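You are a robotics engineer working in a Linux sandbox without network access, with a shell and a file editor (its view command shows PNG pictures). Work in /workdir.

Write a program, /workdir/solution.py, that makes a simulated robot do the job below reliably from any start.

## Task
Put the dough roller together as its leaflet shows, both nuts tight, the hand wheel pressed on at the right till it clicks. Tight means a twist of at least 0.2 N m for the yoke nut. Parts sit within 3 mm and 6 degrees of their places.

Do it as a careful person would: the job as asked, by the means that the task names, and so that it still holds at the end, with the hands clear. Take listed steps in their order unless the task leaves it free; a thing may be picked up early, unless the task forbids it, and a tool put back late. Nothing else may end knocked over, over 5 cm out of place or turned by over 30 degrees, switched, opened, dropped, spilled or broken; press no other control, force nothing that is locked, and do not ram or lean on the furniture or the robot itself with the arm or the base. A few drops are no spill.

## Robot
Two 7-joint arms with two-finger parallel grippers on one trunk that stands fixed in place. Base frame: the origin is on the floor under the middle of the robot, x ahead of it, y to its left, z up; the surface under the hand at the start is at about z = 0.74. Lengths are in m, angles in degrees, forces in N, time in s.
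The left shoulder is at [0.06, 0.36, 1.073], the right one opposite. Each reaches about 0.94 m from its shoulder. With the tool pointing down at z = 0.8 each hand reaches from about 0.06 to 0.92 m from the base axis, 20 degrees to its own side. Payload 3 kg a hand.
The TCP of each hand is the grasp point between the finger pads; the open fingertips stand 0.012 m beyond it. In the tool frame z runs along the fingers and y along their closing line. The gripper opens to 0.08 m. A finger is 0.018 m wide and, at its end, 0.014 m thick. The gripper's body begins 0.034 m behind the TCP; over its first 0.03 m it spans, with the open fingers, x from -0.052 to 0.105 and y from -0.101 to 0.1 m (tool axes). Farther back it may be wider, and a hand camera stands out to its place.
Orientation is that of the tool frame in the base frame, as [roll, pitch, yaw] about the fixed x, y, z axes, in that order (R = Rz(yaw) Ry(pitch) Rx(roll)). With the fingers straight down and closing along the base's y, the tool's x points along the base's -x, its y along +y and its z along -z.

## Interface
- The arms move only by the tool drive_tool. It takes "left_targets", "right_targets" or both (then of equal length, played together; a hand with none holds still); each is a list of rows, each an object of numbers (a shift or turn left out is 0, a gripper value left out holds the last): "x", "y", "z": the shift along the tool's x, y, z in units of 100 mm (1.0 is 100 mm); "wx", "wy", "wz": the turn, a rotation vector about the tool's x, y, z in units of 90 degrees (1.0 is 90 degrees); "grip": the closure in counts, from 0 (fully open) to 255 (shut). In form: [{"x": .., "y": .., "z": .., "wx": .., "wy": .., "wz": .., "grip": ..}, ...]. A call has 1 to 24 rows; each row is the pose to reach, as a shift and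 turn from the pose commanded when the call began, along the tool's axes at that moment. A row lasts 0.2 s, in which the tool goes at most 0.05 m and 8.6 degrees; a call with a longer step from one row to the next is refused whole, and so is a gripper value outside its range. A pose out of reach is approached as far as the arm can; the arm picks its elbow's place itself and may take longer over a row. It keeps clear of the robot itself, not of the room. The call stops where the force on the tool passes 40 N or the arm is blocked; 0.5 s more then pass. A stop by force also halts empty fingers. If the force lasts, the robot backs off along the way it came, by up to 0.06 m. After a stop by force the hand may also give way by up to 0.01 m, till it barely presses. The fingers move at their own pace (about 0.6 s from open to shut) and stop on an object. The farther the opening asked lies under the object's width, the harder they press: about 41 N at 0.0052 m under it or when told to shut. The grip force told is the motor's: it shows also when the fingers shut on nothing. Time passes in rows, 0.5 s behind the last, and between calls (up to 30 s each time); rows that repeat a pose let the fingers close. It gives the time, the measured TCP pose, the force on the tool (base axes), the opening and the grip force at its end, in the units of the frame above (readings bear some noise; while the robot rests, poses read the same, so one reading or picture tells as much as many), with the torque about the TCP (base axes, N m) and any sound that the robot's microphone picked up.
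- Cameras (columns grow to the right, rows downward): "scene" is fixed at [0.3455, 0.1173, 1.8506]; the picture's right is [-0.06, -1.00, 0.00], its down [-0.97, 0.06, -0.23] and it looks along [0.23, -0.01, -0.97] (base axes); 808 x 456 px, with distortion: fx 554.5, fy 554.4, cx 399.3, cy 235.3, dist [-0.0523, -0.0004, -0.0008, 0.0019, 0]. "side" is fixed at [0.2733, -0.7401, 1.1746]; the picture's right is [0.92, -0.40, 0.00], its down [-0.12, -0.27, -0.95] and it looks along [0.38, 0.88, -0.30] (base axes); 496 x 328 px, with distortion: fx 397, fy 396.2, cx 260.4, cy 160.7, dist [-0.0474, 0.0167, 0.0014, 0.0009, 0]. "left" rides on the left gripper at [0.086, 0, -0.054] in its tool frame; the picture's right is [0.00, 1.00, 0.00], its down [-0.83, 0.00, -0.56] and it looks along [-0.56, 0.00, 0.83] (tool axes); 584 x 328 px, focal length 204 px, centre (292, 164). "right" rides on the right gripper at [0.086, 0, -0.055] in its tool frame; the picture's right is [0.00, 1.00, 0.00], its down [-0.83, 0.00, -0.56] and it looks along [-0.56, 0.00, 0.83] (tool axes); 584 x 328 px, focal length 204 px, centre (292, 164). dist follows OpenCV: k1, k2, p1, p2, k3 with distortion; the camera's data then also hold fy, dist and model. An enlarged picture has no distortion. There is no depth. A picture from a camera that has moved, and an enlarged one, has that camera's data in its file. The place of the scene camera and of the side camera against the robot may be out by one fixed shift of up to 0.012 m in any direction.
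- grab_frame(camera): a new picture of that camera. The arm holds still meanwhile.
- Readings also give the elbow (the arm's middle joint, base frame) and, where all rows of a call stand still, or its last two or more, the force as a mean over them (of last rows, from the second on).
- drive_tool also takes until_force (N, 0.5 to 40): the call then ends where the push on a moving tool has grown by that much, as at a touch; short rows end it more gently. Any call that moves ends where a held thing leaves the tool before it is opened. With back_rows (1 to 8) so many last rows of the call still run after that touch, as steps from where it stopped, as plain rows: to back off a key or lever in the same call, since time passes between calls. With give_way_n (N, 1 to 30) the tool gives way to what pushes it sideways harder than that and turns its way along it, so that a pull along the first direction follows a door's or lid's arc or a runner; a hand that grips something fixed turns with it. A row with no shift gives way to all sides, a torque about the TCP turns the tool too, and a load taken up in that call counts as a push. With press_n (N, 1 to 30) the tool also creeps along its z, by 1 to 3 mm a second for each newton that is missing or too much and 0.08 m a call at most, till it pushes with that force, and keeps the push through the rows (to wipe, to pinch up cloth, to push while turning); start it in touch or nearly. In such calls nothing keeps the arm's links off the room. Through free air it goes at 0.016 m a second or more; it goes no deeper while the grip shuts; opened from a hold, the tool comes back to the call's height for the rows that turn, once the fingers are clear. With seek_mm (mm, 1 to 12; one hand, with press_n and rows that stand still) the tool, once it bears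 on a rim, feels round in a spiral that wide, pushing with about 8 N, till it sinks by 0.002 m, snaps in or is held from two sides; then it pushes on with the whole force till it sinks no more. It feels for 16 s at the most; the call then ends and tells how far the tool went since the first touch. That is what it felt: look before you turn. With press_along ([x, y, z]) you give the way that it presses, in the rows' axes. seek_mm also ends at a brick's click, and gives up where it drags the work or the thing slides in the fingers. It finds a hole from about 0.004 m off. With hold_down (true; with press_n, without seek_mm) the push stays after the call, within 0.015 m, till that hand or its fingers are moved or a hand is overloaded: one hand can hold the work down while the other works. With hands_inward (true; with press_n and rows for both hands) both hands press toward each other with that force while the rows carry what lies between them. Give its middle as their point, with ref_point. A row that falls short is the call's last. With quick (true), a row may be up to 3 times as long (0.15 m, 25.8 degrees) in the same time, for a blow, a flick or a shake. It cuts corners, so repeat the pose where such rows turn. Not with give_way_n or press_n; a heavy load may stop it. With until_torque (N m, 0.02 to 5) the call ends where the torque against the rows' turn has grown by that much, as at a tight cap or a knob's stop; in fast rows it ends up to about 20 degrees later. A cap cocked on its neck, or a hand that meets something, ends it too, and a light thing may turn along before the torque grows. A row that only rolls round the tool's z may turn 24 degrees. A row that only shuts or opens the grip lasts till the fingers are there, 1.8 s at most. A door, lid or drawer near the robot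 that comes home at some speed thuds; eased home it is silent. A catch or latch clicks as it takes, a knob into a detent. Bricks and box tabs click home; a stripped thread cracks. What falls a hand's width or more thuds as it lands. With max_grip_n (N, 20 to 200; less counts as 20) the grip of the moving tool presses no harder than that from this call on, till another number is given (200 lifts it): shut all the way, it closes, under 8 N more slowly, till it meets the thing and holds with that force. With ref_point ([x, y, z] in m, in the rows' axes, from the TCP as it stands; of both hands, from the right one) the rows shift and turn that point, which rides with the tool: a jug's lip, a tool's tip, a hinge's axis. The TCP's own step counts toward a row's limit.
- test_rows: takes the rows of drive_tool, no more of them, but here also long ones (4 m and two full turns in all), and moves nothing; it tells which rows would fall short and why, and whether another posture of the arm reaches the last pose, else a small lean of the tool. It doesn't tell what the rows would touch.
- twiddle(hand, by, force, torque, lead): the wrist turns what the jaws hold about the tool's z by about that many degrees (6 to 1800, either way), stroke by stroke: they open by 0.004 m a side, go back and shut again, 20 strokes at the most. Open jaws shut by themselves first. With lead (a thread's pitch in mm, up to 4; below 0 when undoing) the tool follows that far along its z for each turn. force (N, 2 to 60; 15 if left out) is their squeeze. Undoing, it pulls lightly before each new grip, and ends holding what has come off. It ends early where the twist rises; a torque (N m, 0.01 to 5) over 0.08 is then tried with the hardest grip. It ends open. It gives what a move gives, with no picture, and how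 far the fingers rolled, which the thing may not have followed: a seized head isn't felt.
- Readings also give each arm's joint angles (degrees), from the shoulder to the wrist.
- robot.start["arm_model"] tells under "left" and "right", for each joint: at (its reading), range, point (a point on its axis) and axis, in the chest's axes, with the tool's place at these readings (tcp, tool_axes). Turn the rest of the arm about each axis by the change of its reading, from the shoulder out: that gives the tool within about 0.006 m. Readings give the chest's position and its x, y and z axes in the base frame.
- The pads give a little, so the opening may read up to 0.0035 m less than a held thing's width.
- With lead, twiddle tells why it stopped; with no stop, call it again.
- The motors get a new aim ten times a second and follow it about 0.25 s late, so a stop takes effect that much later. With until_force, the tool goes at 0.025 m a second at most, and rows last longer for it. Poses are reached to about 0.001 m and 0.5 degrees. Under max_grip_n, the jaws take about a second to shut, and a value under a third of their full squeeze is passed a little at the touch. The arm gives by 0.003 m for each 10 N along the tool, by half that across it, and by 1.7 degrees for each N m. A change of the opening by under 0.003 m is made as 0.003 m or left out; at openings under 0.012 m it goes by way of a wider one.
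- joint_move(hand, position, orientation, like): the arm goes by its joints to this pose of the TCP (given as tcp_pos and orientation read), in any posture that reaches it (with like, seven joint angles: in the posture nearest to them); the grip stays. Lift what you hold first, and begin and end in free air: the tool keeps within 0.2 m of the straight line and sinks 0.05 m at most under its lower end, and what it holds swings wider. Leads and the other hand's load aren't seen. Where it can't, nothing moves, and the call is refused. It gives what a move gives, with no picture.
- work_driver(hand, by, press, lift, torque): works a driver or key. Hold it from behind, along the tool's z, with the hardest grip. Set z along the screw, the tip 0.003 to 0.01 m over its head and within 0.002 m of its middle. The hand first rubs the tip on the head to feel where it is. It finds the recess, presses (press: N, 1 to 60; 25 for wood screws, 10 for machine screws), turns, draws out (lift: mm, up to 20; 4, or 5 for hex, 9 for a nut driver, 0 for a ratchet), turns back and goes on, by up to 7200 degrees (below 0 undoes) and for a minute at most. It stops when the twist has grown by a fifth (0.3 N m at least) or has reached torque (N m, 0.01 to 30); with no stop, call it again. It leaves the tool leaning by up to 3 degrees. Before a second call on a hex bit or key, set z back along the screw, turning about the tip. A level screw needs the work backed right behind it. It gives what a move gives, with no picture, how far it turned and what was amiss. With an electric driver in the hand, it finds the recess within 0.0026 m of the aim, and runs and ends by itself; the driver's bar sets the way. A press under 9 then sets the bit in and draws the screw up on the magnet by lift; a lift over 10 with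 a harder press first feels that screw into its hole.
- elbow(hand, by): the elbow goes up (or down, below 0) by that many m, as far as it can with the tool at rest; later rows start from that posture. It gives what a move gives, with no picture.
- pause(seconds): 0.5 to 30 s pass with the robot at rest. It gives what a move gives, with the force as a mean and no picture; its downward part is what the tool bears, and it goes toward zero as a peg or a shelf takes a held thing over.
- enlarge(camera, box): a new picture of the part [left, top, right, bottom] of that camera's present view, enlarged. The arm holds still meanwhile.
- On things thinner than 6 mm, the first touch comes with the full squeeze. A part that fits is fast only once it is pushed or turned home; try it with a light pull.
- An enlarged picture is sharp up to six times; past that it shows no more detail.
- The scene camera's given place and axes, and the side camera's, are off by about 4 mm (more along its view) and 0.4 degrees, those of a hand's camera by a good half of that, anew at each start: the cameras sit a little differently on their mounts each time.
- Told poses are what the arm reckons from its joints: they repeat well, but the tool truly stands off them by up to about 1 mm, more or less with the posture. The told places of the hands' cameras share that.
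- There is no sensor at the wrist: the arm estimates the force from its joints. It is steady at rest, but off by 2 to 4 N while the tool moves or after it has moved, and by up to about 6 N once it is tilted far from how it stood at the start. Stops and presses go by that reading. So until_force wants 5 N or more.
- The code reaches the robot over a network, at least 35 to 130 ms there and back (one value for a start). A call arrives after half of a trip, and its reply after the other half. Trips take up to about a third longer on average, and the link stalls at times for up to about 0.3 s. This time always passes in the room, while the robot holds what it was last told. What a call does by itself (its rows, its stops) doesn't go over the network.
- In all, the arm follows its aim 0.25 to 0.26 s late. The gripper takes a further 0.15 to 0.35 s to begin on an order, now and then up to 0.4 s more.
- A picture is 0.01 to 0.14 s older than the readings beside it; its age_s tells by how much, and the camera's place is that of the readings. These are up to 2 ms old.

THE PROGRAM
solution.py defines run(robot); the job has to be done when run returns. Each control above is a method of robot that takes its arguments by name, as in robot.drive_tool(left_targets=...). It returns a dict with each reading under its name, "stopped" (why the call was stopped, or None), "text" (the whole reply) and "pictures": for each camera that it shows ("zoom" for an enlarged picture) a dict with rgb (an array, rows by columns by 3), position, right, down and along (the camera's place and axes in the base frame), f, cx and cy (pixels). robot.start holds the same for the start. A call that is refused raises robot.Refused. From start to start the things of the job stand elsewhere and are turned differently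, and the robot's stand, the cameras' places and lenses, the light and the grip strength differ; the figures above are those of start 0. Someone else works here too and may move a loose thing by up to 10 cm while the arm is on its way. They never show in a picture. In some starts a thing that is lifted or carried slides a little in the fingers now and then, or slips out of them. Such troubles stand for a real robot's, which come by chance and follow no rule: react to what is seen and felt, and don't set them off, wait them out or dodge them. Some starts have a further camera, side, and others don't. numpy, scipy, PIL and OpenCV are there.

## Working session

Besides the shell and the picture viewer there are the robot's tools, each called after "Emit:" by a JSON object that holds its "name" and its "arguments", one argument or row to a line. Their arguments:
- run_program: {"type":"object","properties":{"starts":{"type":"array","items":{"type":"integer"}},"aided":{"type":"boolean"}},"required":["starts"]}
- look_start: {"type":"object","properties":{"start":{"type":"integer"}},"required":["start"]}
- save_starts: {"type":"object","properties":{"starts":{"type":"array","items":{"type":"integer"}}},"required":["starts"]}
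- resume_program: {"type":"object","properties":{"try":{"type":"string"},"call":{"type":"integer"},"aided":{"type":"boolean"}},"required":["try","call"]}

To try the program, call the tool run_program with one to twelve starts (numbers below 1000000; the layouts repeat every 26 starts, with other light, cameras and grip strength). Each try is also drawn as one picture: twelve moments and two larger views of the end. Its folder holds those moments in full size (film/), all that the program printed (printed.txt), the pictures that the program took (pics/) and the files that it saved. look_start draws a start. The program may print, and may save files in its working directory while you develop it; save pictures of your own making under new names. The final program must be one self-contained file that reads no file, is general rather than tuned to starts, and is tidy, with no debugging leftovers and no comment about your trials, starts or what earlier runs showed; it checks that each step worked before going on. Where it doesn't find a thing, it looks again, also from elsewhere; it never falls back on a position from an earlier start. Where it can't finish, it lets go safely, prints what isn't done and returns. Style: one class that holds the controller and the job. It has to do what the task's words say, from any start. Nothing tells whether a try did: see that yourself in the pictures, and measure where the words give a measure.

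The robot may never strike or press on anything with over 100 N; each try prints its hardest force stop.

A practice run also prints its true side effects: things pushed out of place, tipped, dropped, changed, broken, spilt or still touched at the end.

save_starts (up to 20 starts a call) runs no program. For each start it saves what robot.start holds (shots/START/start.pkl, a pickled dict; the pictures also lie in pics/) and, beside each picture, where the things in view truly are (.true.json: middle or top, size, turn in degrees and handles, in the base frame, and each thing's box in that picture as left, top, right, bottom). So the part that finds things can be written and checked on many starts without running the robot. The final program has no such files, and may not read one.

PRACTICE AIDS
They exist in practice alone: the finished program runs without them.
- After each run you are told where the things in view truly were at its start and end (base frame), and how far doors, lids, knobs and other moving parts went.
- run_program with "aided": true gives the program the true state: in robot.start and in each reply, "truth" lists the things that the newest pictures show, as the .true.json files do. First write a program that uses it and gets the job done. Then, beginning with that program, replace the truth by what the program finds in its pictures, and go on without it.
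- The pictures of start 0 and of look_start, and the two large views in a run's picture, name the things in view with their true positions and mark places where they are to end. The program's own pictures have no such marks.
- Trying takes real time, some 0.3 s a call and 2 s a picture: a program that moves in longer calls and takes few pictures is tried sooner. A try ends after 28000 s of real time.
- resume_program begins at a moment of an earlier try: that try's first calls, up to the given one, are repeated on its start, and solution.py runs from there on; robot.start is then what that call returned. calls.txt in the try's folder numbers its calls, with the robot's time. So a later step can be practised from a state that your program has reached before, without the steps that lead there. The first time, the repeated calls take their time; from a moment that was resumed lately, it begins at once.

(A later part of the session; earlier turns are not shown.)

```bash
cd /workdir && cat src/c_vision.py src/d_parts.py
```

```text
# --------------------------------------------------------------------------------------- vision

def view_of(data):
    left, _, right = np.linalg.svd(np.array([data["right"], data["down"], data["along"]]).T)
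    return pose(np.array(data["position"]) * 1000, left @ right)


def picture_of(data, trim=SAME, fingers=()):
    """A picture with its camera; `trim` corrects the camera's pose, `fingers` are in the way."""
    return Record(rgb=data["rgb"], view=view_of(data) @ trim, f=data["f"], fingers=fingers,
                  centre=np.array([data["cx"], data["cy"]]) - 0.5, slopes=slopes(data["rgb"]))


def project(picture, points):
    """Pixels and depths of points in the base frame."""
    local = (np.asarray(points, float) - picture.view[:3, 3]) @ picture.view[:3, :3]
    depth = np.maximum(local[..., 2], 1.0)
    return local[..., :2] / depth[..., None] * picture.f + picture.centre, depth


def on_level(picture, pixel, level):
    """Where the ray through a pixel meets a level plane."""
    ray = picture.view[:3, :3] @ np.r_[(np.asarray(pixel) - picture.centre) / picture.f, 1]
    return picture.view[:3, 3] + ray * (level - picture.view[2, 3]) / min(ray[2], -1e-3)


def inside(picture, pixels, margin=3):
    return ((pixels > margin) & (pixels < np.array(picture.rgb.shape[1::-1]) - 1 - margin)).all(-1)


def slopes(rgb):
    """Colour gradients, with dark regions brightened."""
    image = cv2.GaussianBlur(16 * np.sqrt(rgb.astype(np.float32) + 8), (0, 0), 0.9)
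    return cv2.Sobel(image, -1, 1, 0) / 8, cv2.Sobel(image, -1, 0, 1) / 8


def firmness(slope):
    """From 0 for noise and soft shadows to 1 for a clear edge."""
    return slope ** 2 / (slope ** 2 + 16)


def edge_field(rgb):
    """Per pixel a complex number: the edge's firmness and twice its normal's angle."""
    across, down = slopes(rgb)
    field = ((across + 1j * down) ** 2).sum(2)
    return (field * firmness(np.sqrt(abs(field))) / (abs(field) + 1e-6)).astype(np.complex64)


def edge_pixels(picture, body, where, others=()):
    """The points, pixels, depths and pixel normals of a body's edges as a picture shows them."""
    eye = picture.view[:3, 3]
    edges = seen_edges(body, apply(inv(where), eye))
    points = apply(where, edges[:, :3])
    pixels, depth = project(picture, points)
    along = project(picture, points + edges[:, 3:] @ where[:3, :3].T * 0.1)[0] - pixels
    length = norm(along, axis=1)
    keep = length * depth > 0.025 * picture.f
    for other, place in others:
        back = inv(place)
        keep[keep] = ~hidden(other, apply(back, points[keep]), apply(back, eye))
    return points[keep], pixels[keep], depth[keep], along[keep, ::-1] * (-1, 1) / length[keep, None]


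def probe(picture, body, where, others, reach):
    """Search across each edge of the body, `reach` mm either way, for edges in the picture."""
    points, pixels, depth, normals = edge_pixels(picture, body, where, [*others, *picture.fingers])
    keep = inside(picture, pixels)
    if keep.sum() < 8:
        return None
    points, pixels, depth, normals = points[keep], pixels[keep], depth[keep], normals[keep]
    grain = np.median(depth) / picture.f
    span = int(np.clip(reach / grain, 3, 30))
    offsets = np.arange(-span, span + 1.0)
    spots = (pixels[:, None] + normals[:, None] * offsets[:, None]).astype(np.float32)
    across, down = (cv2.remap(slope, spots, None, cv2.INTER_LINEAR) for slope in picture.slopes)
    nx, ny = normals[:, 0, None, None], normals[:, 1, None, None]
    slope = np.maximum(norm(across * nx + down * ny, axis=2) - 1.5 * norm(across * ny - down * nx, axis=2), 0)
    before, middle, after = slope[:, :-2], slope[:, 1:-1], slope[:, 2:]
    peak = (middle >= before) & (middle > after)
    fine = np.where(peak, 0.5 * (after - before) / np.maximum(2 * middle - before - after, 1e-6), 0)
    return Record(points=points, depth=depth, normals=normals, pixels=pixels, grain=grain,
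                  offsets=(offsets[1:-1] + fine) * depth[:, None] / picture.f,
                  weights=peak * firmness(middle))


def colours(picture, points):
    """Red, green and blue at those of the points that are in the picture."""
    pixels = project(picture, points)[0]
    columns, rows = pixels[inside(picture, pixels)].round().astype(int).T
    return picture.rgb[rows, columns]


def yellow_count(picture, points):
    """How many of the points are yellower than almost all of the picture."""
    there, all_over = (rgb @ (0, 1, -1) / (rgb.sum(-1) + 40.0) for rgb in (colours(picture, points), picture.rgb[::9, ::9]))
    return (there > np.percentile(all_over, 95) + 0.04).sum()


def sighting(pictures, what, where, others=()):
    """How well the pictures bear out a pose.

    share: the part of its edges that shows, in the direction or on the side where least does.
    evidence: the edges that show less those that are missing, and yellow paint where it belongs.
    Edges that fall together count once.
    """
    rows = [np.zeros((0, 5))]
    for picture in pictures:
        found = probe(picture, what.shape, where, others, 1.5)
        if found:
            leeway = max(0.35, 0.9 * found.grain)
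            marks = (found.weights * np.exp(-0.5 * (found.offsets / leeway) ** 2)).max(1)
            weights = 1 / KDTree(found.pixels).query_ball_point(found.pixels, 0.7 / found.grain, return_length=True)
            sides = heading((found.pixels - np.average(found.pixels, 0, weights)).T)
            rows.append(np.c_[marks, weights, sides, found.normals])
    rows = np.vstack(rows)
    (marks, weights, sides), normals = rows[:, :3].T, rows[:, 3:]
    by_direction = eigvalsh(normals.T * weights * marks @ normals, normals.T * weights @ normals + 5 * np.eye(2))[0]
    sectors = weights * (abs(wrap(sides - np.arange(0, 360, 45)[:, None])) < 60)
    by_side = ((sectors @ marks + 1) / (sectors.sum(1) + 3)).min()
    paint_seen = sum(yellow_count(picture, apply(where, what.yellow)) for picture in pictures if len(what.yellow))
    return Record(kind=what, where=where, share=min(by_direction, 1.8 * by_side),
                  evidence=weights @ (marks - 0.3) + 2 * paint_seen)


def likeliest(sightings):
    """The sighting with most evidence; the first one wins a close race."""
    return max(sightings, key=lambda seen: seen.evidence + 4 * (seen is sightings[0]))


def clearly_better(first, second):
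    """The first sighting, unless the second has clearly more evidence."""
    return second if second.evidence > first.evidence + 0.15 * abs(first.evidence) + 5 else first


def edge_rows(picture, found, where):
    """How the edges move in the picture with the body (six columns) and with the camera (six)."""
    slant = ((found.pixels - picture.centre) * found.normals).sum(1) / picture.f
    local = np.c_[found.normals, -slant]
    world = local @ picture.view[:3, :3].T
    arms = apply(inv(picture.view), found.points)
    return np.c_[world, np.radians(np.cross(found.points - where[:3, 3], world)),
                 -local, -np.radians(np.cross(arms, local))]


def fit(pictures, body, where, slack, others=(), reaches=(3, 1.5, 0.8), camera_slack=(0,) * 6):
    """Move a body till its edges lie on those in the pictures.

    The columns of `slack` are the shifts and turns that it may well make. With `camera_slack` the
    camera may move on its mount too, and the pictures' views are corrected.
    """
    spread = block_diag(slack, np.diag(camera_slack))
    moved = np.zeros(12)
    for reach in reaches:
        probes = [(picture, probe(picture, body, where, others, reach)) for picture in pictures]
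        probes = [(edge_rows(picture, found, where) @ spread, found) for picture, found in probes if found]
        step = np.zeros(12)
        for share in np.geomspace(0.5, 0.17, 7):
            normal, pull = np.eye(12), -moved
            for rows, found in probes:
                width = max(share * reach, 0.7 * found.grain, 0.15)
                near = found.weights * np.exp(-0.5 * ((found.offsets - (rows @ step)[:, None]) / width) ** 2)
                total = near.sum(1)
                weight = total / (total + 0.15) / (0.5 + 1.5 * found.grain) ** 2
                normal = normal + rows.T @ (rows * weight[:, None])
                pull = pull + rows.T @ (weight * (near * found.offsets).sum(1) / (total + 1e-9))
            step = np.linalg.solve(normal, pull)
        moved = moved + step
        step = spread @ step
        where = pose(where[:3, 3] + step[:3], turn(step[3:6], 1.0)[:3, :3] @ where[:3, :3])
        for picture in pictures if np.any(camera_slack) else ():
            picture.view = picture.view @ motion(step[6:])
    return where


def paint(image, points, value):
    cv2.fillConvexPoly(image, cv2.convexHull(np.round(np.clip(points, -1e4, 1e4)).astype(np.int32)), float(value))


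def lens(picture):
    """The matrix from a direction in the base frame to a pixel."""
    return np.c_[picture.f * AXES[:, :2], (*picture.centre, 1)] @ picture.view[:3, :3].T


def plan_view(picture, middle, size, grain, others):
    """The picture's edges as if the camera looked straight down, with the other bodies left out."""
    eye = picture.view[:3, 3]
    plan = Record(view=pose(eye, DOWN[:3, :3]), f=(eye[2] - middle[2]) / grain, centre=np.zeros(2))
    plan.centre = size / 2 - project(plan, middle)[0]
    warp = lens(plan) @ inv(lens(picture))
    rgb = cv2.GaussianBlur(picture.rgb, (0, 0), 0.35 * grain * picture.f / norm(middle - eye))
    free = cv2.warpPerspective(np.ones(rgb.shape[:2], np.uint8), warp, (size, size))
    free = cv2.erode(free, np.ones((5, 5)))
    for box in (box for body in (*others, *picture.fingers) for box in solids(*body)):
        if box[:, 2].max() < eye[2]:
            paint(free, project(plan, box)[0], 0)
    plan.field = edge_field(cv2.warpPerspective(rgb, warp, (size, size))) * cv2.erode(free, np.ones((3, 3)))
    return plan


def peaks(image, count):
    """The highest local maxima: (value, pixel)."""
    rows, columns = np.nonzero(image == cv2.dilate(image, np.ones((3, 3))))
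    order = np.argsort(-image[rows, columns])[:count]
    return zip(image[rows, columns][order], np.c_[columns, rows][order])


def scan(picture, body, guesses, reach, grain, others=()):
    """Slide each guessed pose up to `reach` mm over the picture; give (match, pose), the best first."""
    span = int(reach / grain) + 1
    size = fft.next_fast_len(int(2.5 * body.radius / grain) + 2 * span + 8)
    plan = plan_view(picture, guesses[0][:3, 3], size, grain, others)
    spectrum = fft.fft2(plan.field)
    results = []
    for guess in guesses:
        _, pixels, _, normals = edge_pixels(plan, body, guess)
        cells = np.round(pixels).astype(int) % size
        template = np.zeros((size, size), np.complex64)
        rarity = 1 / dot(normals @ (normals.T @ normals), normals)
        template[cells[:, 1], cells[:, 0]] = (normals @ (1, 1j)) ** 2 * rarity
        match = fft.ifft2(spectrum * fft.fft2(template).conj()).real
        match = np.roll(match, span, (0, 1))[:2 * span + 1, :2 * span + 1]
        for value, pixel in peaks(match / (abs(template).sum() + 20 * rarity.mean()), 3):
            place = on_level(plan, project(plan, guess[:3, 3])[0] + pixel - span, guess[2, 3])
            results.append((value, pose(place, guess[:3, :3])))
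    return sorted(results, key=lambda result: -result[0])


def busy_spots(picture, middle, reach, others):
    """Places where edges of all directions crowd together, as on a small part: (strength, pose)."""
    plan = plan_view(picture, middle, int(2 * reach), 1.0, others)
    busy = gaussian_filter(abs(plan.field), 11) - abs(gaussian_filter(plan.field, 11))
    return [(value, pose(on_level(plan, pixel, middle[2]))) for value, pixel in peaks(busy, 12)]


def distinct(matches, count, distance, angle=17):
    """The poses of the first matches that differ by this distance or angle."""
    poses = []
    for _, where in matches:
        if len(poses) < count and not any(np.less(gap(where, other), (distance, angle)).all() for other in poses):
            poses.append(where)
    return poses


def refit(pictures, what, guesses, slack, others=(), reaches=(3, 1.5, 0.8), axes=AXES):
    """Fit a kind of thing from each guess.

    `slack` is for shifts across and along the last of the axes, and for turns likewise.
    """
    sightings = []
    for guess in guesses:
        spread = block_diag(axes, axes) * np.repeat(slack, (2, 1, 2, 1))
        if what.spin is not None:
            axis = guess[:3, :3] @ what.spin
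            spread[3:] -= np.outer(axis, axis @ spread[3:])
        sightings.append(sighting(pictures, what, fit(pictures, what.shape, guess, spread, others, reaches), others))
    return likeliest(sightings)


# ---------------------------------------------------------------------------------------- parts
# A grasp is the tool's pose in the part's frame, the width between the pads, a cost, and whether
# the part can be fitted with it or only be moved about.

def pinches(width, closing, leans, backs=(0,), places=(SAME,), cost=0.0, fits=True):
    """Grasps that close along the part's x or y, leaning about that line, either way round."""
    across = turn(Z, 90) if closing is X else SAME
    return [(place @ across @ turn(Y, lean) @ shift(z=back) @ turn(Z, flip) @ DOWN, width, cost + 0.15 * rank, fits)
            for place in places for lean in leans for rank, back in enumerate(backs) for flip in (0, 180)]


def grasp_set(grasps, play=0.0, lifts=True):
    """With `play` the part may turn in the fingers, which then shut by so much more."""
    tools, widths, costs, fits = (np.array([grasp[k] for grasp in grasps]) for k in range(4))
    return Record(tools=tools.reshape(-1, 4, 4), widths=widths, costs=costs, fits=fits.astype(bool), play=play, lifts=lifts)


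def block_grasps(height):
    rise = height / 2 - 9
    around = np.arange(-180, 180, 7.5)
    return [*pinches(24, X, np.arange(-30, 31, 7.5), (9,), [shift(z=rise)]),
            *pinches(24, X, np.arange(150, 211, 7.5), (9,), [shift(z=-rise)]),
            *pinches(24, X, around, (5, 9), cost=0.5), *pinches(34, Y, around, (5, 9), cost=0.5, fits=False)]


def roller_grasps():
    """Near the middle, as a roller droops out of the fingers otherwise."""
    rolls = [turn(X, roll) for roll in (0, -6, 6, -12, 12, -18, 18, -21, 21, -24, 24)]
    return [grasp for x in (0, -12, 12, -24, 24, -32, 32) for back, cost in ((2, 0), (7, 0.3), (9, 2)) for grasp in pinches(
        36, Y, LEANS, (back,), [shift(x) @ roll for roll in rolls], cost + (x / 16) ** 2, abs(x) < 30)]


def drag_grasps(what):
    """Toward an end, for pulling a roller along its axis."""
    ends = [(way * x, width) for way in (-1, 1) for x, width in ((38, 36), (53, 36), (72, 12), (82, 12))]
    rolls = [turn(X, roll) for roll in range(-28, 29, 4)]
    return grasp_set([grasp for x, width in ends + [(99, 10)] * (what is DRIVE) for grasp in pinches(
        width, Y, range(-35, 36, 7), (4, 8, 10), [shift(x) @ roll for roll in rolls], fits=False)], 2, False)


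def rough_grasps(what, where):
    """From above in any direction, for shifting a part that cannot be taken by its faces."""
    points = apply(where, corners(what.shape.bounds))
    places = [shift(*where[:2, 3], points[:, 2].max() - 6) @ turn(Z, yaw) for yaw in range(0, 180, 12)]
    widths = [np.ptp(points @ place[:3, 1]) for place in places]
    return grasp_set([grasp for place, width in zip(places, widths) if width < 64 for grasp in pinches(
        width, Y, LEANS + (-40, 40), (2, 8, 11), [inv(where) @ place], (width - min(widths)) / 10, False)],
        max(widths) - np.ptp(what.shape.bounds, axis=0).min())


def yoke_grasps():
    faces = [SAME, turn(Y, 180)]
    return [*pinches(60, Y, np.arange(-60, 61, 7.5), (8, 10, 12), faces), *pinches(20, X, LEANS, (8, 10), faces, 0.5)]


def nut_grasps():
    """An upright hand makes the longest strokes; a leaning one reaches nearer and farther."""
    sides = [turn(Z, angle) for angle in range(0, 180, 20)]
    return [grasp for lean in (0, -12, 12, -24, 24) for grasp in pinches(28, Y, (lean,), (8, 10.5), sides, abs(lean) / 8)]


def chute_grasps():
    return [*pinches(14, X, LEANS, (9.3, 11, 12.5), [shift(x, y) for x in (-52, 52) for y in (0, -9, 9, -16, 16)]),
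            *pinches(56, Y, LEANS, (7.5, 10), [shift(x) for x in (-50, 50)], 0.5, fits=False)]


def wheel_grasps():
    """By the handle, or by the faces of the rim with the fingers pointing at the hub or past it."""
    return [*pinches(11, Y, range(-40, 41, 8), (5, 8), [shift(22, 35) @ turn(X, roll) for roll in range(-45, 46, 15)]),
            *pinches(15, X, range(-50, 51, 10), (3,), [turn(X, a) @ shift(z=37) for a in range(0, 360, 10)])]


def hub_pushes():
    """Tool poses, from the middle of the hub's face, with the edge of the shut fingertips on it."""
    return np.array([turn(X, roll) @ turn(Y, lean) @ shift(9, 0, 12) @ turn(Z, flip) @ DOWN
                     for roll in range(-40, 41, 10) for lean in range(10, 51, 5) for flip in (0, 180)])


def kind(name, body, seats=(), grasps=(), alike=(SAME,), rests=(SAME,), twins=(), tilts=((SAME, 0),),
         entry=0.0, way=Z, stop=0, spin=None, fall=0, yellow=np.empty((0, 3))):
    """What is known of a kind of thing.

    seats: its places on the frame. alike: turns with which it fits there as well. rests: the ways
    in which it can lie, the right way up first. twins: turns that hardly change its look. tilts:
    how it may be held as it is laid down, with costs. entry: how far from its seat it meets its
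    guides. way: the side from which it comes. stop: how far from its seat a thread or catch may
    hold it up. spin: the axis about which it is round. fall: how far it may slide down by itself.
    yellow: points where it is painted so.
    """
    return Record(name=name, shape=body, seats=seats, grasps=grasp_set(grasps), alike=alike, rests=rests,
                  twins=twins, tilts=tilts, entry=entry, way=way, stop=stop, spin=spin, fall=fall, yellow=yellow)


def both_sides(y, z):
    return [shift(x, y, z) for x in (-SLOT_X, SLOT_X)]


LEANS = (0, -8, 8, -16, 16, -24, 24, -32, 32)
HALF_TURN = [SAME, turn(Z, 180)]
ANY_HALF_TURN = [*HALF_TURN, turn(X, 180), turn(Y, 180)]
ROLLS = [turn(X, roll) for roll in (0, -6, 6, -12, 12, -18, 18)]
FACES = [SAME, turn(X, 180), turn(Y, 90), turn(Y, -90), turn(X, 90), turn(X, -90)]
TIPPING = [(SAME, 0), *((turn(axis, angle), abs(angle) / 6) for axis in (X, Y) for angle in (-15, -7.5, 7.5, 15))]
ROLLING = [(roll, 0) for roll in ROLLS]
TIPS = [turn(Z, angle) @ turn(X, 22) @ turn(Z, -angle) for angle in range(0, 360, 45)]
PLANAR, FLAT, LOOSE = (3, 0, 0, 4), (3, 0.7, 0.4, 4), (3, 3, 6, 6)
DRIVE_Z = SLOT_Z + BEARING_H
PRESSURE_Z = DRIVE_Z + SPACER_H

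BOARD = kind("board", board_shape())
LEAFLET = kind("leaflet", leaflet_shape())
LEAFLET_ZONE = leaflet_shape(100)
FRAME = kind("frame", frame_shape(), twins=HALF_TURN[1:])
TOWERS, CHOCKS = (shape(boxes=body.boxes[1:], rods=body.rods) for body in (FRAME.shape, BOARD.shape))
BEARING = kind("bearing", block_shape(BEARING_H, (1,)), both_sides(0, SLOT_Z + BEARING_H / 2),
               block_grasps(BEARING_H), HALF_TURN, FACES, [turn(X, 180)], TIPPING, PILLAR_Z - SLOT_Z, fall=42)
DRIVE = kind("drive roller", roller_shape(True), [shift(z=DRIVE_Z)], roller_grasps(), ROLLS, twins=HALF_TURN[1:],
             tilts=ROLLING, entry=PILLAR_Z - DRIVE_Z + 6, spin=X, fall=4)
SPACER = kind("spacer", block_shape(SPACER_H, (-1, 1)), both_sides(0, DRIVE_Z + SPACER_H / 2),
              block_grasps(SPACER_H), ANY_HALF_TURN, FACES, (), TIPPING, PILLAR_Z - DRIVE_Z, fall=12)
PRESSURE = kind("pressure roller", roller_shape(False), [shift(z=PRESSURE_Z)], roller_grasps(),
                [roll @ flip for roll in ROLLS for flip in HALF_TURN], tilts=ROLLING, entry=18, spin=X)
YOKE = kind("yoke", yoke_shape(), both_sides(0, PILLAR_Z + YOKE_H / 2), yoke_grasps(), ANY_HALF_TURN,
            FACES[:4], (), TIPPING, STUD_Z - PILLAR_Z)
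NUT = kind("nut", nut_shape(), both_sides(PIN_Y, PILLAR_Z + YOKE_H + NUT_H / 2), nut_grasps(),
           [turn(Z, angle) for angle in range(0, 360, 20)], entry=STUD_Z - PILLAR_Z - YOKE_H, stop=8.8, spin=Z)
CHUTE = kind("chute", chute_shape(), [shift(0, y, POST_Z + CHUTE_H / 2) for y in (-POST_Y, POST_Y)],
             chute_grasps(), HALF_TURN, twins=[turn(X, 180)], entry=POST_PIN_Z - POST_Z, fall=3)
WHEEL = kind("hand wheel", wheel_shape(), [shift(STUB_START - HUB_X, 0, DRIVE_Z)], wheel_grasps(),
             [turn(X, angle) for angle in range(-210, 31, 5)], [SAME, turn(Y, -90)],
             [flip @ turn(X, angle) for flip in HALF_TURN for angle in range(0, 360, 9)], entry=STUB_END - STUB_START,
             way=X, stop=10, yellow=line((12, 35, 0), (30, 35, 0))[:, :3])
STEPS = [BEARING, DRIVE, SPACER, PRESSURE, YOKE, NUT, CHUTE, WHEEL]


RACKS = {DRIVE.name: (-275, 120, 20), PRESSURE.name: (-275, 50, 20), WHEEL.name: (336, 101, 40)}
BY_SIZE = [DRIVE, PRESSURE, CHUTE, WHEEL, YOKE, SPACER, BEARING, NUT]


def part(what, where):
    """A part on the table; `seat` is its pose on the frame once it is there."""
    return Record(kind=what, where=where, seat=None)


def height_range(body, where):
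    """The lowest and highest z of a body."""
    heights = [apply(where, corners(box))[:, 2] for box in body.boxes]
    for start, axis, radius, length in body.rods:
        ends = apply(where, [start, start + length * AXES[axis]])[:, 2]
        swell = radius * np.sqrt(max(0, 1 - where[2, axis] ** 2))
        heights += [ends - swell, ends + swell]
    heights = np.concatenate(heights)
    return heights.min(), heights.max()


def resting(body, axes, place, level):
    """The pose with these axes at this place that just touches a level surface."""
    where = pose((*place[:2], 0), axes[:3, :3])
    return shift(z=level - height_range(body, where)[0]) @ where


def misturn(what, where):
    """The angle by which a part lying so has to be tipped to be the right way up."""
    return np.degrees(np.arccos(np.clip(max((where @ alike)[2, 2] for alike in what.alike), -1, 1)))


def rest_of(what, where):
    return max(what.rests, key=lambda rest: rest[2, :3] @ where[2, :3])


def better_rests(item):
    """The ways of lying that are clearly nearer to the right way up."""
    return [rest for rest in item.kind.rests if misturn(item.kind, rest) < misturn(item.kind, item.where) - 45]


def settled(what, where, level):
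    """How a part that is let go in this pose comes to lie on a level surface."""
    rest = rest_of(what, where)
    return resting(what.shape, turn(Z, heading((where @ inv(rest))[:2, 0])) @ rest, where[:2, 3], level)


def lyings(what, place, level, grain, tips=(SAME,)):
    """The ways in which a part can lie at a place, leaving out those that look alike."""
    faces = {tuple(abs(rest[2, :3]).round()): rest for rest in reversed(what.rests)}.values()
    yaws = np.arange(0, 1 if what is NUT else 180, np.degrees(3 * grain / what.shape.radius))
    return [resting(what.shape, tip @ turn(Z, yaw) @ face, place, level) for tip in tips for face in faces for yaw in yaws]


def grounded(picture, what, where, level_at):
    """Slide a pose along the line of sight till the part rests on what is under it."""
    if what.spin is X:
        where = where @ turn(X, -np.degrees(np.arctan2(where[2, 1], where[2, 2])))
    height = resting(what.shape, where, where[:2, 3], level_at(where[:3, 3]))[2, 3]
    return pose(on_level(picture, project(picture, where[:3, 3])[0], height), where[:3, :3])


def best_twin(pictures, seen, slack, others):
    """Decide between a sighting and the turns of it that look much the same."""
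    twins = [sighting(pictures, seen.kind, seen.where @ twin, others) for twin in seen.kind.twins]
    guesses = [twin.where for twin in sorted(twins, key=lambda twin: -twin.evidence)[:2]]
    return refit(pictures, seen.kind, [seen.where, *guesses], slack, others, (1.5, 0.8))


def afar(picture, where):
    """From so far off, height and tilt can hardly be told."""
    return norm(picture.view[:3, 3] - where[:3, 3]) > 600


def lies_flat(what, where):
    return rest_of(what, where)[2, :3] @ where[2, :3] > 0.998


def recognise(picture, what, rough, level_at, others):
    """Work out how a part lies, flat or else tipped, that is thought to be near a rough pose."""
    grain, place, far, sightings = max(0.9, what.shape.radius / 45), rough[:3, 3], afar(picture, rough), []
    for tips, slack in (([SAME], PLANAR if far else FLAT), (TIPS, LOOSE)):
        matches = scan(picture, what.shape, lyings(what, place, level_at(place), grain, tips), 20, grain)
        guesses = [grounded(picture, what, guess, level_at) for guess in (rough, *distinct(matches, 8, 2.5))]
        sightings.append(best_twin([picture], refit([picture], what, guesses, slack, others), slack, others))
        if sightings[0].share > (0.2 if far and what.shape.radius > 50 else 0.6):
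            break
    seen = clearly_better(sightings[0], sightings[-1])
    if far:
        seen.where = grounded(picture, what, seen.where, level_at)
    return seen


def convincing(picture, seen):
    """Enough of the part shows, only spacers are blue, and the drive roller has its stub."""
    if seen.kind is DRIVE:
        return seen.share > 0.27 and seen.evidence > max(40, sighting([picture], PRESSURE, seen.where).evidence)
    if seen.share < (0.22 if seen.evidence > 80 else 0.36):
        return False
    rim = edge_pixels(picture, seen.kind.shape, seen.where)[0]
    red, _, blue = np.median(colours(picture, 0.7 * rim + 0.3 * seen.where[:3, 3]), axis=0)
    return seen.kind not in (BEARING, SPACER) or (blue > red) == (seen.kind is SPACER)
```

```bash
cd /workdir && cat src/e_space.py src/f1_robot.py
```

```text
# ----------------------------------------------------------------------------------- free space

MAP_SIZE = 1400
MARGINS = (1, 2, 4, 7)
CROWDING = np.array([3.0, 1.0, 0.3, 0.0])
# Balls that enclose the wrist's joint and the forearm: how far to the right and how far back.
BALL_RADIUS, BALL_GRID = 58, 5
BALLS = np.array([(-15, 0), (20, 0), (55, 0), (90, 0), (80, 70), (45, 140), (0, 210)])


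def widened(heights, radius):
    return cv2.dilate(heights, cv2.getStructuringElement(cv2.MORPH_ELLIPSE, (2 * radius + 1,) * 2))


def height_map(middle, level, bodies):
    """Heights on a 1 mm grid, once for each margin that is kept round things.

    `domes` tells, on a coarser grid, how low the middle of one of the wrist's balls may come.
    """
    origin = np.round(middle[:2]) - MAP_SIZE / 2
    heights = np.full((MAP_SIZE, MAP_SIZE), level, np.float32)
    for box in sorted((box for body in bodies for box in solids(*body)), key=lambda box: box[:, 2].max()):
        paint(heights, box[:, :2] - origin, box[:, 2].max())
    maps = [widened(heights, margin) for margin in MARGINS]
    coarse = maps[1][2::BALL_GRID, 2::BALL_GRID]
    domes = [widened(coarse, ring) + np.sqrt(BALL_RADIUS ** 2 - (BALL_GRID * (ring - 0.5)) ** 2) for ring in range(1, 13)]
    return Record(origin=origin, heights=np.reshape(maps, (len(maps), -1)), domes=np.max(domes, axis=0), targets={})


def clearances(ground, points):
    """For each margin and each point, how far the point is above what stands under it."""
    columns, rows = (np.clip(points[:, k] + (0.5 - ground.origin[k]), 0, MAP_SIZE - 1).astype(int) for k in (0, 1))
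    return points[:, 2] - ground.heights.take(rows * MAP_SIZE + columns, axis=1)


def headroom(ground, points):
    return clearances(ground, points).min(1)


def crowding(ground, points, spare=0.0):
    """The cost of having points there, and by how much of `spare` they are best raised."""
    lifts = np.maximum(1.1 - headroom(ground, points), 0)
    costs = np.where(lifts <= spare, CROWDING + lifts / 8, np.inf)
    return costs.min(), lifts[costs.argmin()]


def skin(boxes, spacing):
    """Points all over the faces of boxes."""
    points = []
    for low, high in boxes:
        ticks = [np.linspace(a, b, int(np.ceil((b - a) / spacing)) + 1) for a, b in zip(low, high)]
        grid = np.stack(np.meshgrid(*ticks), -1).reshape(-1, 3)
        points.append(grid[((grid == low) | (grid == high)).any(1)])
    return np.vstack(points)


PALM_SKIN = skin(PALM.boxes + np.array([[-1.0], [1.0]]), 6.5)
FINGER_SKIN = skin(finger_shape(0).boxes[:4], 3.5)
HAND_CORNERS = np.vstack([corners(box) for box in (*PALM.boxes, *finger_shape(20).boxes)])


def hand_points(*widths):
    fingers = np.vstack([FINGER_SKIN - Y * width / 2 for width in widths])
    return np.vstack([PALM_SKIN, fingers, fingers * (1, -1, 1)])


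def lowest(tools):
    """The height of the hand's lowest corner at tool poses."""
    return (tools[..., 2, :3] @ HAND_CORNERS.T).min(-1) + tools[..., 2, 3]


def backed_off(tool, distance):
    """The tool raised as steeply as it can be with something between its fingers."""
    return pose(unit(Z - tool[:3, 1] * tool[2, 1]) * distance) @ tool


def hand_way(tool, width, room):
    """Points that the hand sweeps as it comes to a pose, opened by `room`, and closes."""
    points = hand_points(width, width + room)
    return np.vstack([apply(backed_off(tool, distance), points) for distance in ((0, 25) if abs(tool[2, 1]) > 0.03 else (0,))])


def varied(moves):
    """Pass over moves that are much like an earlier one."""
    passed = []
    for move in islice(moves, 400):
        tool = move.goal @ move.grasp
        if not any(other.arm is move.arm and gap(other.grasp, move.grasp)[1] < 14
                   and np.less(gap(other.goal @ other.grasp, tool), (50, 25)).all() for other in passed):
            passed.append(move)
            yield move


def thinned(poses, count):
    return [poses[index] for index in np.unique(np.linspace(0, len(poses) - 1, count).round().astype(int))]


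def ranked(costs, surcharge, limit=4000):
    """Yield (total, index, details) by rising total; surcharges are worked out only as needed."""
    queue = []
    for index in np.argsort(costs)[:limit]:
        while queue and queue[0][0] <= costs[index]:
            yield heappop(queue)
        extra, details = surcharge(index)
        if np.isfinite(extra):
            heappush(queue, (costs[index] + extra, index, details))
    yield from sorted(queue)


# ----------------------------------------------------------------------------------------- arms

def tool_of(reading, name):
    return pose(np.array(reading[name + "_tcp_pos"]) * 1000,
                Rotation.from_euler("xyz", reading[name + "_orientation"], degrees=True).as_matrix())


def camera_of(start, name):
    """A camera's lens and its pose on what it is mounted on; `trim` corrects that pose."""
    data = start["pictures"][name]
    carrier = SAME if name == "scene" else tool_of(start, name)
    return Record(name=name, mount=inv(carrier) @ view_of(data), trim=SAME, f=data["f"],
                  centre=np.array([data["cx"], data["cy"]]), barrel=data.get("dist", [0])[0],
                  size=np.array(data["rgb"].shape[1::-1]))


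def arm_of(start, name):
    """An arm's camera, its links and joints, its resting places, and what it holds by which grasp."""
    model = start["arm_model"][name]
    points = np.array(model["point"]) * 1000
    side = 1 if name == "left" else -1
    hand = np.array(model["tcp"]) * 1000 - points[5]
    drop = hand @ model["tool_axes"][2]
    shoulder = points[0] + np.array(start["chest position"]) * 1000
    perches = [pose(shoulder + Z * 100) @ turn(Z, -side * angle) @ shift(275) @ DOWN for angle in range(-12, 73, 12)]
    return Record(**vars(camera_of(start, name)), shoulder=shoulder, perches=perches, home=perches[0],
                  joints=list(zip(points, model["axis"], model["at"])), twists=np.sort(side * np.array(model["range"][6])),
                  upper=norm(points[3] - points[0]), fore=norm(points[5] - points[3]), drop=drop,
                  crank=np.sqrt(hand @ hand - drop ** 2), aim=tool_of(start, name), holds=None, grasp=None, width=0.0)


def hand_motion(arm, angles):
    """How the hand moves from where the arm's model has it when the joints go to these angles."""
    result = SAME
    for (point, axis, told), angle in zip(arm.joints, angles):
        result = result @ pose(point) @ turn(axis, angle - told) @ pose(-point)
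    return result


def elbow_up(arm, angles):
    """The joint angles that leave the hand where it is with the elbow on top."""
    back = inv(hand_motion(arm, angles))
    return least_squares(lambda trial: np.r_[step_of(back @ hand_motion(arm, trial)), trial[2]], angles).x


def shade(arm, tool, eye, points):
    """The share of the points that an arm with its tool upright hides from the eye."""
    wrist = tool[:3, 3] + Z * 260
    limbs = np.array([wrist - Z * 200, wrist - Z * 100, wrist, (wrist + arm.shoulder + Z * 330) / 2])
    return (norm(np.cross(limbs[:, None] - eye, unit(points - eye)), axis=2) < 115).any(0).mean()


def posture(arm, tools):
    """How the arm stands at tool poses with its elbow up, and where the balls of its wrist are."""
    along = tools[..., :3, 2]
    hub = tools[..., :3, 3] - arm.drop * along - arm.shoulder
    forearm = unit(hub)
    for _ in range(4):
        outward = unit(forearm - along * dot(forearm, along)[..., None])
        wrist = hub - arm.crank * outward
        stretch = np.sqrt(dot(wrist, wrist))[..., None]
        way = wrist / stretch
        near = (arm.upper ** 2 - arm.fore ** 2 + stretch ** 2) / (2 * stretch)
        elbow = near * way + np.sqrt(np.maximum(arm.upper ** 2 - near ** 2, 0)) * unit(Z - way * way[..., 2:])
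        forearm = unit(wrist - elbow)
    twist = np.degrees(np.arctan2(dot(outward, tools[..., :3, 1]), -dot(outward, tools[..., :3, 0])))
    middle = arm.twists.mean()
    balls = (wrist + arm.shoulder)[..., None, :] + BALLS @ np.stack([np.cross(along, outward), -forearm], -2)
    return Record(stretch=stretch[..., 0], bend=np.degrees(np.arccos(dot(forearm, along))),
                  twist=middle + wrap(-twist - middle), balls=balls)


def wrist_room(ground, balls):
    """How far wrist and forearm are above what stands under them."""
    cells = (np.clip(balls[..., :2] - ground.origin, 0, MAP_SIZE - 1) / BALL_GRID).astype(int)
    return (balls[..., 2] - ground.domes[cells[..., 1], cells[..., 0]]).min(-1)


def strain(arm, tools, ground):
    """How awkward tool poses are for an arm while the other is at home; infinite where it cannot take them."""
    stance = posture(arm, tools)
    stretch, room = stance.stretch, wrist_room(ground, stance.balls)
    spare = np.minimum(stance.twist - arm.twists[0], arm.twists[1] - stance.twist)
    reach, other = stance.balls[..., 0, :2] - arm.shoulder[:2], arm.home[:2, 3] * (1, -1) - arm.shoulder[:2]
    offset = other - reach * np.minimum(reach @ other / dot(reach, reach), 1)[..., None]
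    apart = np.sqrt(dot(offset, offset))
    cost = (np.maximum(stretch - 660, 0) ** 2 / 800 + np.maximum(270 - stretch, 0) / 20 + np.maximum(45 - spare, 0) / 15
            + np.maximum(35 - stance.bend, 0) / 10 + np.maximum(20 - room, 0) / 6 + np.maximum(330 - apart, 0) / 20
            + (1 + tools[..., 2, 2]) * 4)
    reached = (stretch > 220) & (stretch < arm.upper + arm.fore - 9) & (spare > 8) & (stance.bend > 12) & (apart > 200)
    return np.where(reached & (room > 2) & (tools[..., 2, 2] < -0.4), cost, np.inf)


def yaw_and_lean(tool):
    """Split the tool's attitude into a turn about the vertical and a lean in the turned axes."""
    lean = unit(np.cross(-Z, tool[:3, 2])) * np.degrees(np.arccos(np.clip(-tool[2, 2], -1, 1)))
    yaw = heading(-(turn(lean, -1.0) @ tool)[:2, 0])
    return yaw, turn(Z, -yaw)[:3, :3] @ lean


def sweep(arm, start, goal):
    """Poses from over the start to over the goal, round the shoulder and the wrist's stop."""
    (yaw0, lean0), (yaw1, lean1) = yaw_and_lean(start), yaw_and_lean(goal)
    swing = wrap(heading(goal[:3, 3] - arm.shoulder) - heading(start[:3, 3] - arm.shoulder))
    expected = swing + posture(arm, goal).twist - posture(arm, start).twist
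    yaw1 = yaw0 + expected + wrap(yaw1 - yaw0 - expected)
    first, last = start[:3, 3], goal[:3, 3]
    radii = [norm((end - arm.shoulder)[:2]) for end in (first, last)]
    count = int(max(norm(last - first) / 30, abs(yaw1 - yaw0) / 7.5, norm(lean1 - lean0) / 6)) + 1
    poses = []
    for share in np.linspace(0, 1, count + 1):
        place = first + share * (last - first)
        out = (place - arm.shoulder)[:2]
        place[:2] += out * max(0, min(340, np.interp(share, (0, 1), radii)) / norm(out) - 1)
        attitude = turn(Z, yaw0 + share * (yaw1 - yaw0)) @ turn(lean0 + share * (lean1 - lean0), 1.0) @ DOWN
        poses.append(pose(place, attitude[:3, :3]))
    return poses


def route(arm, start, goal, ground, points, height=20):
    """A way to the goal on which the points (tool frame) stay this high over everything."""
    poses = sweep(arm, start, goal)
    rooms = np.minimum([headroom(ground, apply(tool, points))[-1] for tool in poses],
                       wrist_room(ground, posture(arm, np.array(poses)).balls))
    lifts = maximum_filter1d(np.maximum(height - rooms, 0), 3)
    lifts = np.minimum(np.maximum.accumulate(lifts), np.maximum.accumulate(lifts[::-1])[::-1])
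    return [*(shift(z=lift) @ tool for lift, tool in zip(lifts, poses)), goal]


def in_steps(start, poses, stride, swivel=8.0):
    """Fill in poses so that no step is longer than a row may be."""
    steps = []
    for goal in poses:
        move = step_of(inv(start) @ goal)
        count = int(np.ceil(max(norm(move[:3]) / stride, norm(move[3:]) / swivel) - 1e-3))
        steps += [start @ motion(move * (k + 1) / count) for k in range(count)]
        start = goal
    return steps


def rows_for(start, poses):
    """Rows for the robot's controls; turns carry on past half a revolution."""
    rows, last = [], np.zeros(3)
    for goal in poses:
        step = step_of(inv(start) @ goal)
        last = min((step[3:] + unit(step[3:]) * more for more in (0, -360, 360)), key=lambda way: norm(way - last))
        rows.append(dict(zip(("x", "y", "z", "wx", "wy", "wz"), map(float, (*step[:3] / 100, *last / 90)))))
    return rows


# -------------------------------------------------------------------------------------- the job

TABLE_Z, HOVER, RELEASE, SEATED = 740, 70, 5, 2.2
THREAD_START, PITCH, STROKE = 6.0, 1.0, 192
OFFSETS = np.array([(0, 0), (0, 0)] + [(radius * np.cos(angle), radius * np.sin(angle))
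                                       for radius, first in ((0.8, 0), (1.4, 45), (1.9, 0))
                                       for angle in np.radians(first + np.array((0, 180, 90, 270)))])


class DoughRollerJob:
    """Drives the robot, keeps track of where everything is, and works through the leaflet."""

    def __init__(self, robot):
        self.robot = robot
        self.reading = robot.start
        self.arms = [arm_of(robot.start, name) for name in ("left", "right")]
        self.scene = camera_of(robot.start, "scene")
        self.board = pose(on_level(picture_of(robot.start["pictures"]["scene"]), self.scene.centre, TABLE_Z + BOARD_SIZE[2]))
        self.frame, self.leaflet = self.board, (LEAFLET_ZONE, self.board)
        self.field = np.vstack([arc((0, 0, 0), 2, radius, spacing=40)[:, :3] for radius in (60, 150, 250)])
        self.parts, self.mirages, self.setbacks, self.sounds = [], [], [], ""

    # -- readings and motion

    def call(self, control, **arguments):
        reply = getattr(self.robot, control)(**arguments)
        if "left_tcp_pos" in reply:
            self.reading = reply
        self.sounds += str(reply.get("heard", ""))
        return reply

    def tool(self, arm):
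        return tool_of(self.reading, arm.name)

    def width(self, arm):
        return self.reading[arm.name + "_width"] * 1000

    def joints(self, arm):
        return np.array(self.reading[arm.name + "_joint angles"])

    def force(self, arm):
        return np.array(self.reading[arm.name + "_wrist_force"])

    def drive(self, arm, poses, stride=45, settle=True, **options):
        """Move the tool through poses; False if it was stopped.

        Rows count from the commanded pose, which is tracked here. The joints stick a little, so
        small misses correct that reckoning only in part, and not at all while the tool pushes.
        """
        steps = in_steps(arm.aim, poses, stride)
        while steps:
            batch, steps = steps[:24], steps[24:]
            reply = self.call("drive_tool", **{arm.name + "_targets": rows_for(arm.aim, batch)}, **options)
            if reply["stopped"]:
                arm.aim = self.tool(arm)
                return False
            miss = step_of(inv(batch[-1]) @ self.tool(arm)) * settle
            arm.aim = batch[-1] @ motion(miss * np.clip(max(norm(miss[:3]), 2 * norm(miss[3:])) - 0.8, 0.25, 1))
            steps = in_steps(arm.aim, steps, 49, 8.5)
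        return True

    def fly(self, arm, way):
        """Follow a route piece by piece; the elbow wanders sideways and is put back on top each time."""
        steps = in_steps(arm.aim, way, 45)
        for first in range(0, len(steps), 8):
            piece = steps[first:first + 8]
            if not self.drive(arm, piece):
                return False
            if abs(self.joints(arm)[2]) > 12 and gap(self.tool(arm), piece[-1])[0] < 8:
                self.raise_elbow(arm, piece[-1])
        return True

    def raise_elbow(self, arm, tool):
        attitude = Rotation.from_matrix(tool[:3, :3]).as_euler("xyz", degrees=True)
        with suppress(self.robot.Refused):
            reply = self.call("joint_move", hand=arm.name, position=(tool[:3, 3] / 1000).tolist(),
                              orientation=attitude.tolist(), like=elbow_up(arm, self.joints(arm)).tolist())
            arm.aim = self.tool(arm) if reply["stopped"] else tool

    def feel(self, arm, goal, stride=4, force=9):
        """Move straight to a pose, but only till the tool touches something; give the mm left."""
        self.drive(arm, [goal], stride, until_force=force)
        return gap(self.tool(arm), goal)[0]

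    def grip(self, arm, opening):
        counts = int(np.clip(round(255 * (1 - opening / 80)), 0, 255))
        self.call("drive_tool", **{arm.name + "_targets": [{"grip": counts}]})

    def in_reach(self, arm, poses):
        rows = rows_for(arm.aim, thinned(poses, 24))
        return "fall short" not in self.call("test_rows", **{arm.name + "_targets": rows})["text"]

    def loose(self):
        return [item for item in self.parts if item.seat is None and all(item is not arm.holds for arm in self.arms)]

    def bodies(self, *without):
        """The frame and the parts that are not held, as shapes with poses."""
        without = [*without, *(arm.holds for arm in self.arms)]
        return [(FRAME.shape, self.frame)] + [
            (item.kind.shape, item.where if item.seat is None else self.frame @ item.seat)
            for item in self.parts if all(item is not other for other in without)]

    def sight_blocks(self, *without):
        return [(CHOCKS, self.board), *self.bodies(*without)]

    def ground(self, *without):
        fixed = [(BOARD.shape, self.board), self.leaflet]
        return height_map(self.board[:3, 3], self.board[2, 3] - BOARD_SIZE[2], fixed + self.bodies(*without))

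    def carried(self, arm):
        """Points on the hand and on what it holds, in the tool frame."""
        points = hand_points(self.width(arm))
        if arm.holds:
            points = np.vstack([points, apply(inv(arm.grasp), skin([arm.holds.kind.shape.bounds], 6.5))])
        return points

    def make_way(self, arm):
        """Send the other arm home."""
        for other in self.arms:
            if other is not arm and gap(self.tool(other), other.home)[0] > 30:
                self.fly(other, route(other, self.tool(other), other.home, self.ground(), self.carried(other)))

    def travel(self, arm, goal, opening=None):
        """Take the tool over everything to a pose in free air; False if it cannot get there."""
        self.make_way(arm)
        points = np.vstack([self.carried(arm), hand_points(self.width(arm) if opening is None else opening)])
        way = route(arm, self.tool(arm), goal, self.ground(), points)
        if not self.in_reach(arm, way):
            return False
        if opening is not None and self.drive(arm, way[:1]):
            self.grip(arm, opening)
        return self.fly(arm, way) and gap(self.tool(arm), goal)[0] < 8

    # -- pictures

    def picture(self, camera, point=None, radius=None):
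        """A picture from the scene camera or from a hand's, enlarged round a point if one is given."""
        carrier = SAME if camera is self.scene else self.tool(camera)
        pixel = half = camera.size / 2
        if point is not None:
            local = apply(inv(carrier @ camera.mount @ camera.trim), point)
            slant = local[:2] / max(local[2], 1)
            half = np.clip(camera.f * radius / max(local[2], 1), camera.size / 12, half)
            pixel = np.clip(camera.centre + camera.f * slant * (1 + camera.barrel * slant @ slant), half, camera.size - half)
        box = [int(value) for value in np.round([*(pixel - half), *(pixel + half)])]
        data = self.call("enlarge", camera=camera.name, box=box)["pictures"]["zoom"]
        fingers = [] if camera is self.scene else [(finger_shape(self.width(camera)), carrier), (HOUSING, carrier)]
        return picture_of(data, camera.trim, fingers)

    def clear_view(self):
        """Perch the hands where they hide least of the board from the scene camera."""
        points = apply(self.board, self.field)
        for arm in sorted(self.arms, key=lambda arm: -gap(self.tool(arm), arm.home)[0]):
            hiding = [shade(arm, tool, self.scene.mount[:3, 3], points) for tool in arm.perches]
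            perch = arm.perches[np.argmin(hiding + 0.004 * np.arange(len(hiding)))]
            if gap(self.tool(arm), perch)[0] > 30:
                self.fly(arm, route(arm, self.tool(arm), perch, self.ground(), self.carried(arm)))

    def viewpoints(self, point, distance):
        """Bring one hand's camera after another to bear on a point, each time from a new side."""
        attitudes = np.array([turn(Z, yaw) @ turn(Y, lean) @ DOWN for yaw in range(0, 360, 15) for lean in (-12, 0, 14)])
        cameras = attitudes @ self.arms[0].mount
        tools = np.array([pose(point - camera[:3, 2] * distance - camera[:3, 3]) for camera in cameras]) @ attitudes
        ground, points = self.ground(), hand_points(80)
        blocked = [0 if headroom(ground, apply(tool, points))[-1] > 25 else np.inf for tool in tools]
        costs = np.array([strain(arm, tools, ground) + blocked + (np.inf if arm.holds else 0) for arm in self.arms])
        while np.isfinite(costs.min()):
            side, index = np.unravel_index(costs.argmin(), costs.shape)
            likeness = np.exp(-(norm(cameras[:, :3, 2] - cameras[index, :3, 2], axis=1) / 0.5) ** 2)
            costs = np.where(likeness > 0.85, np.inf, costs + 8 * likeness + (np.arange(2) != side)[:, None] * 4)
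            if self.travel(self.arms[side], tools[index]):
                yield self.arms[side]

    def outlooks(self, point, distance=300):
        """Cameras that see a point: first the scene camera, then the hands' from some sides."""
        self.clear_view()
        return chain([self.scene], islice(self.viewpoints(point, distance), 3))
```

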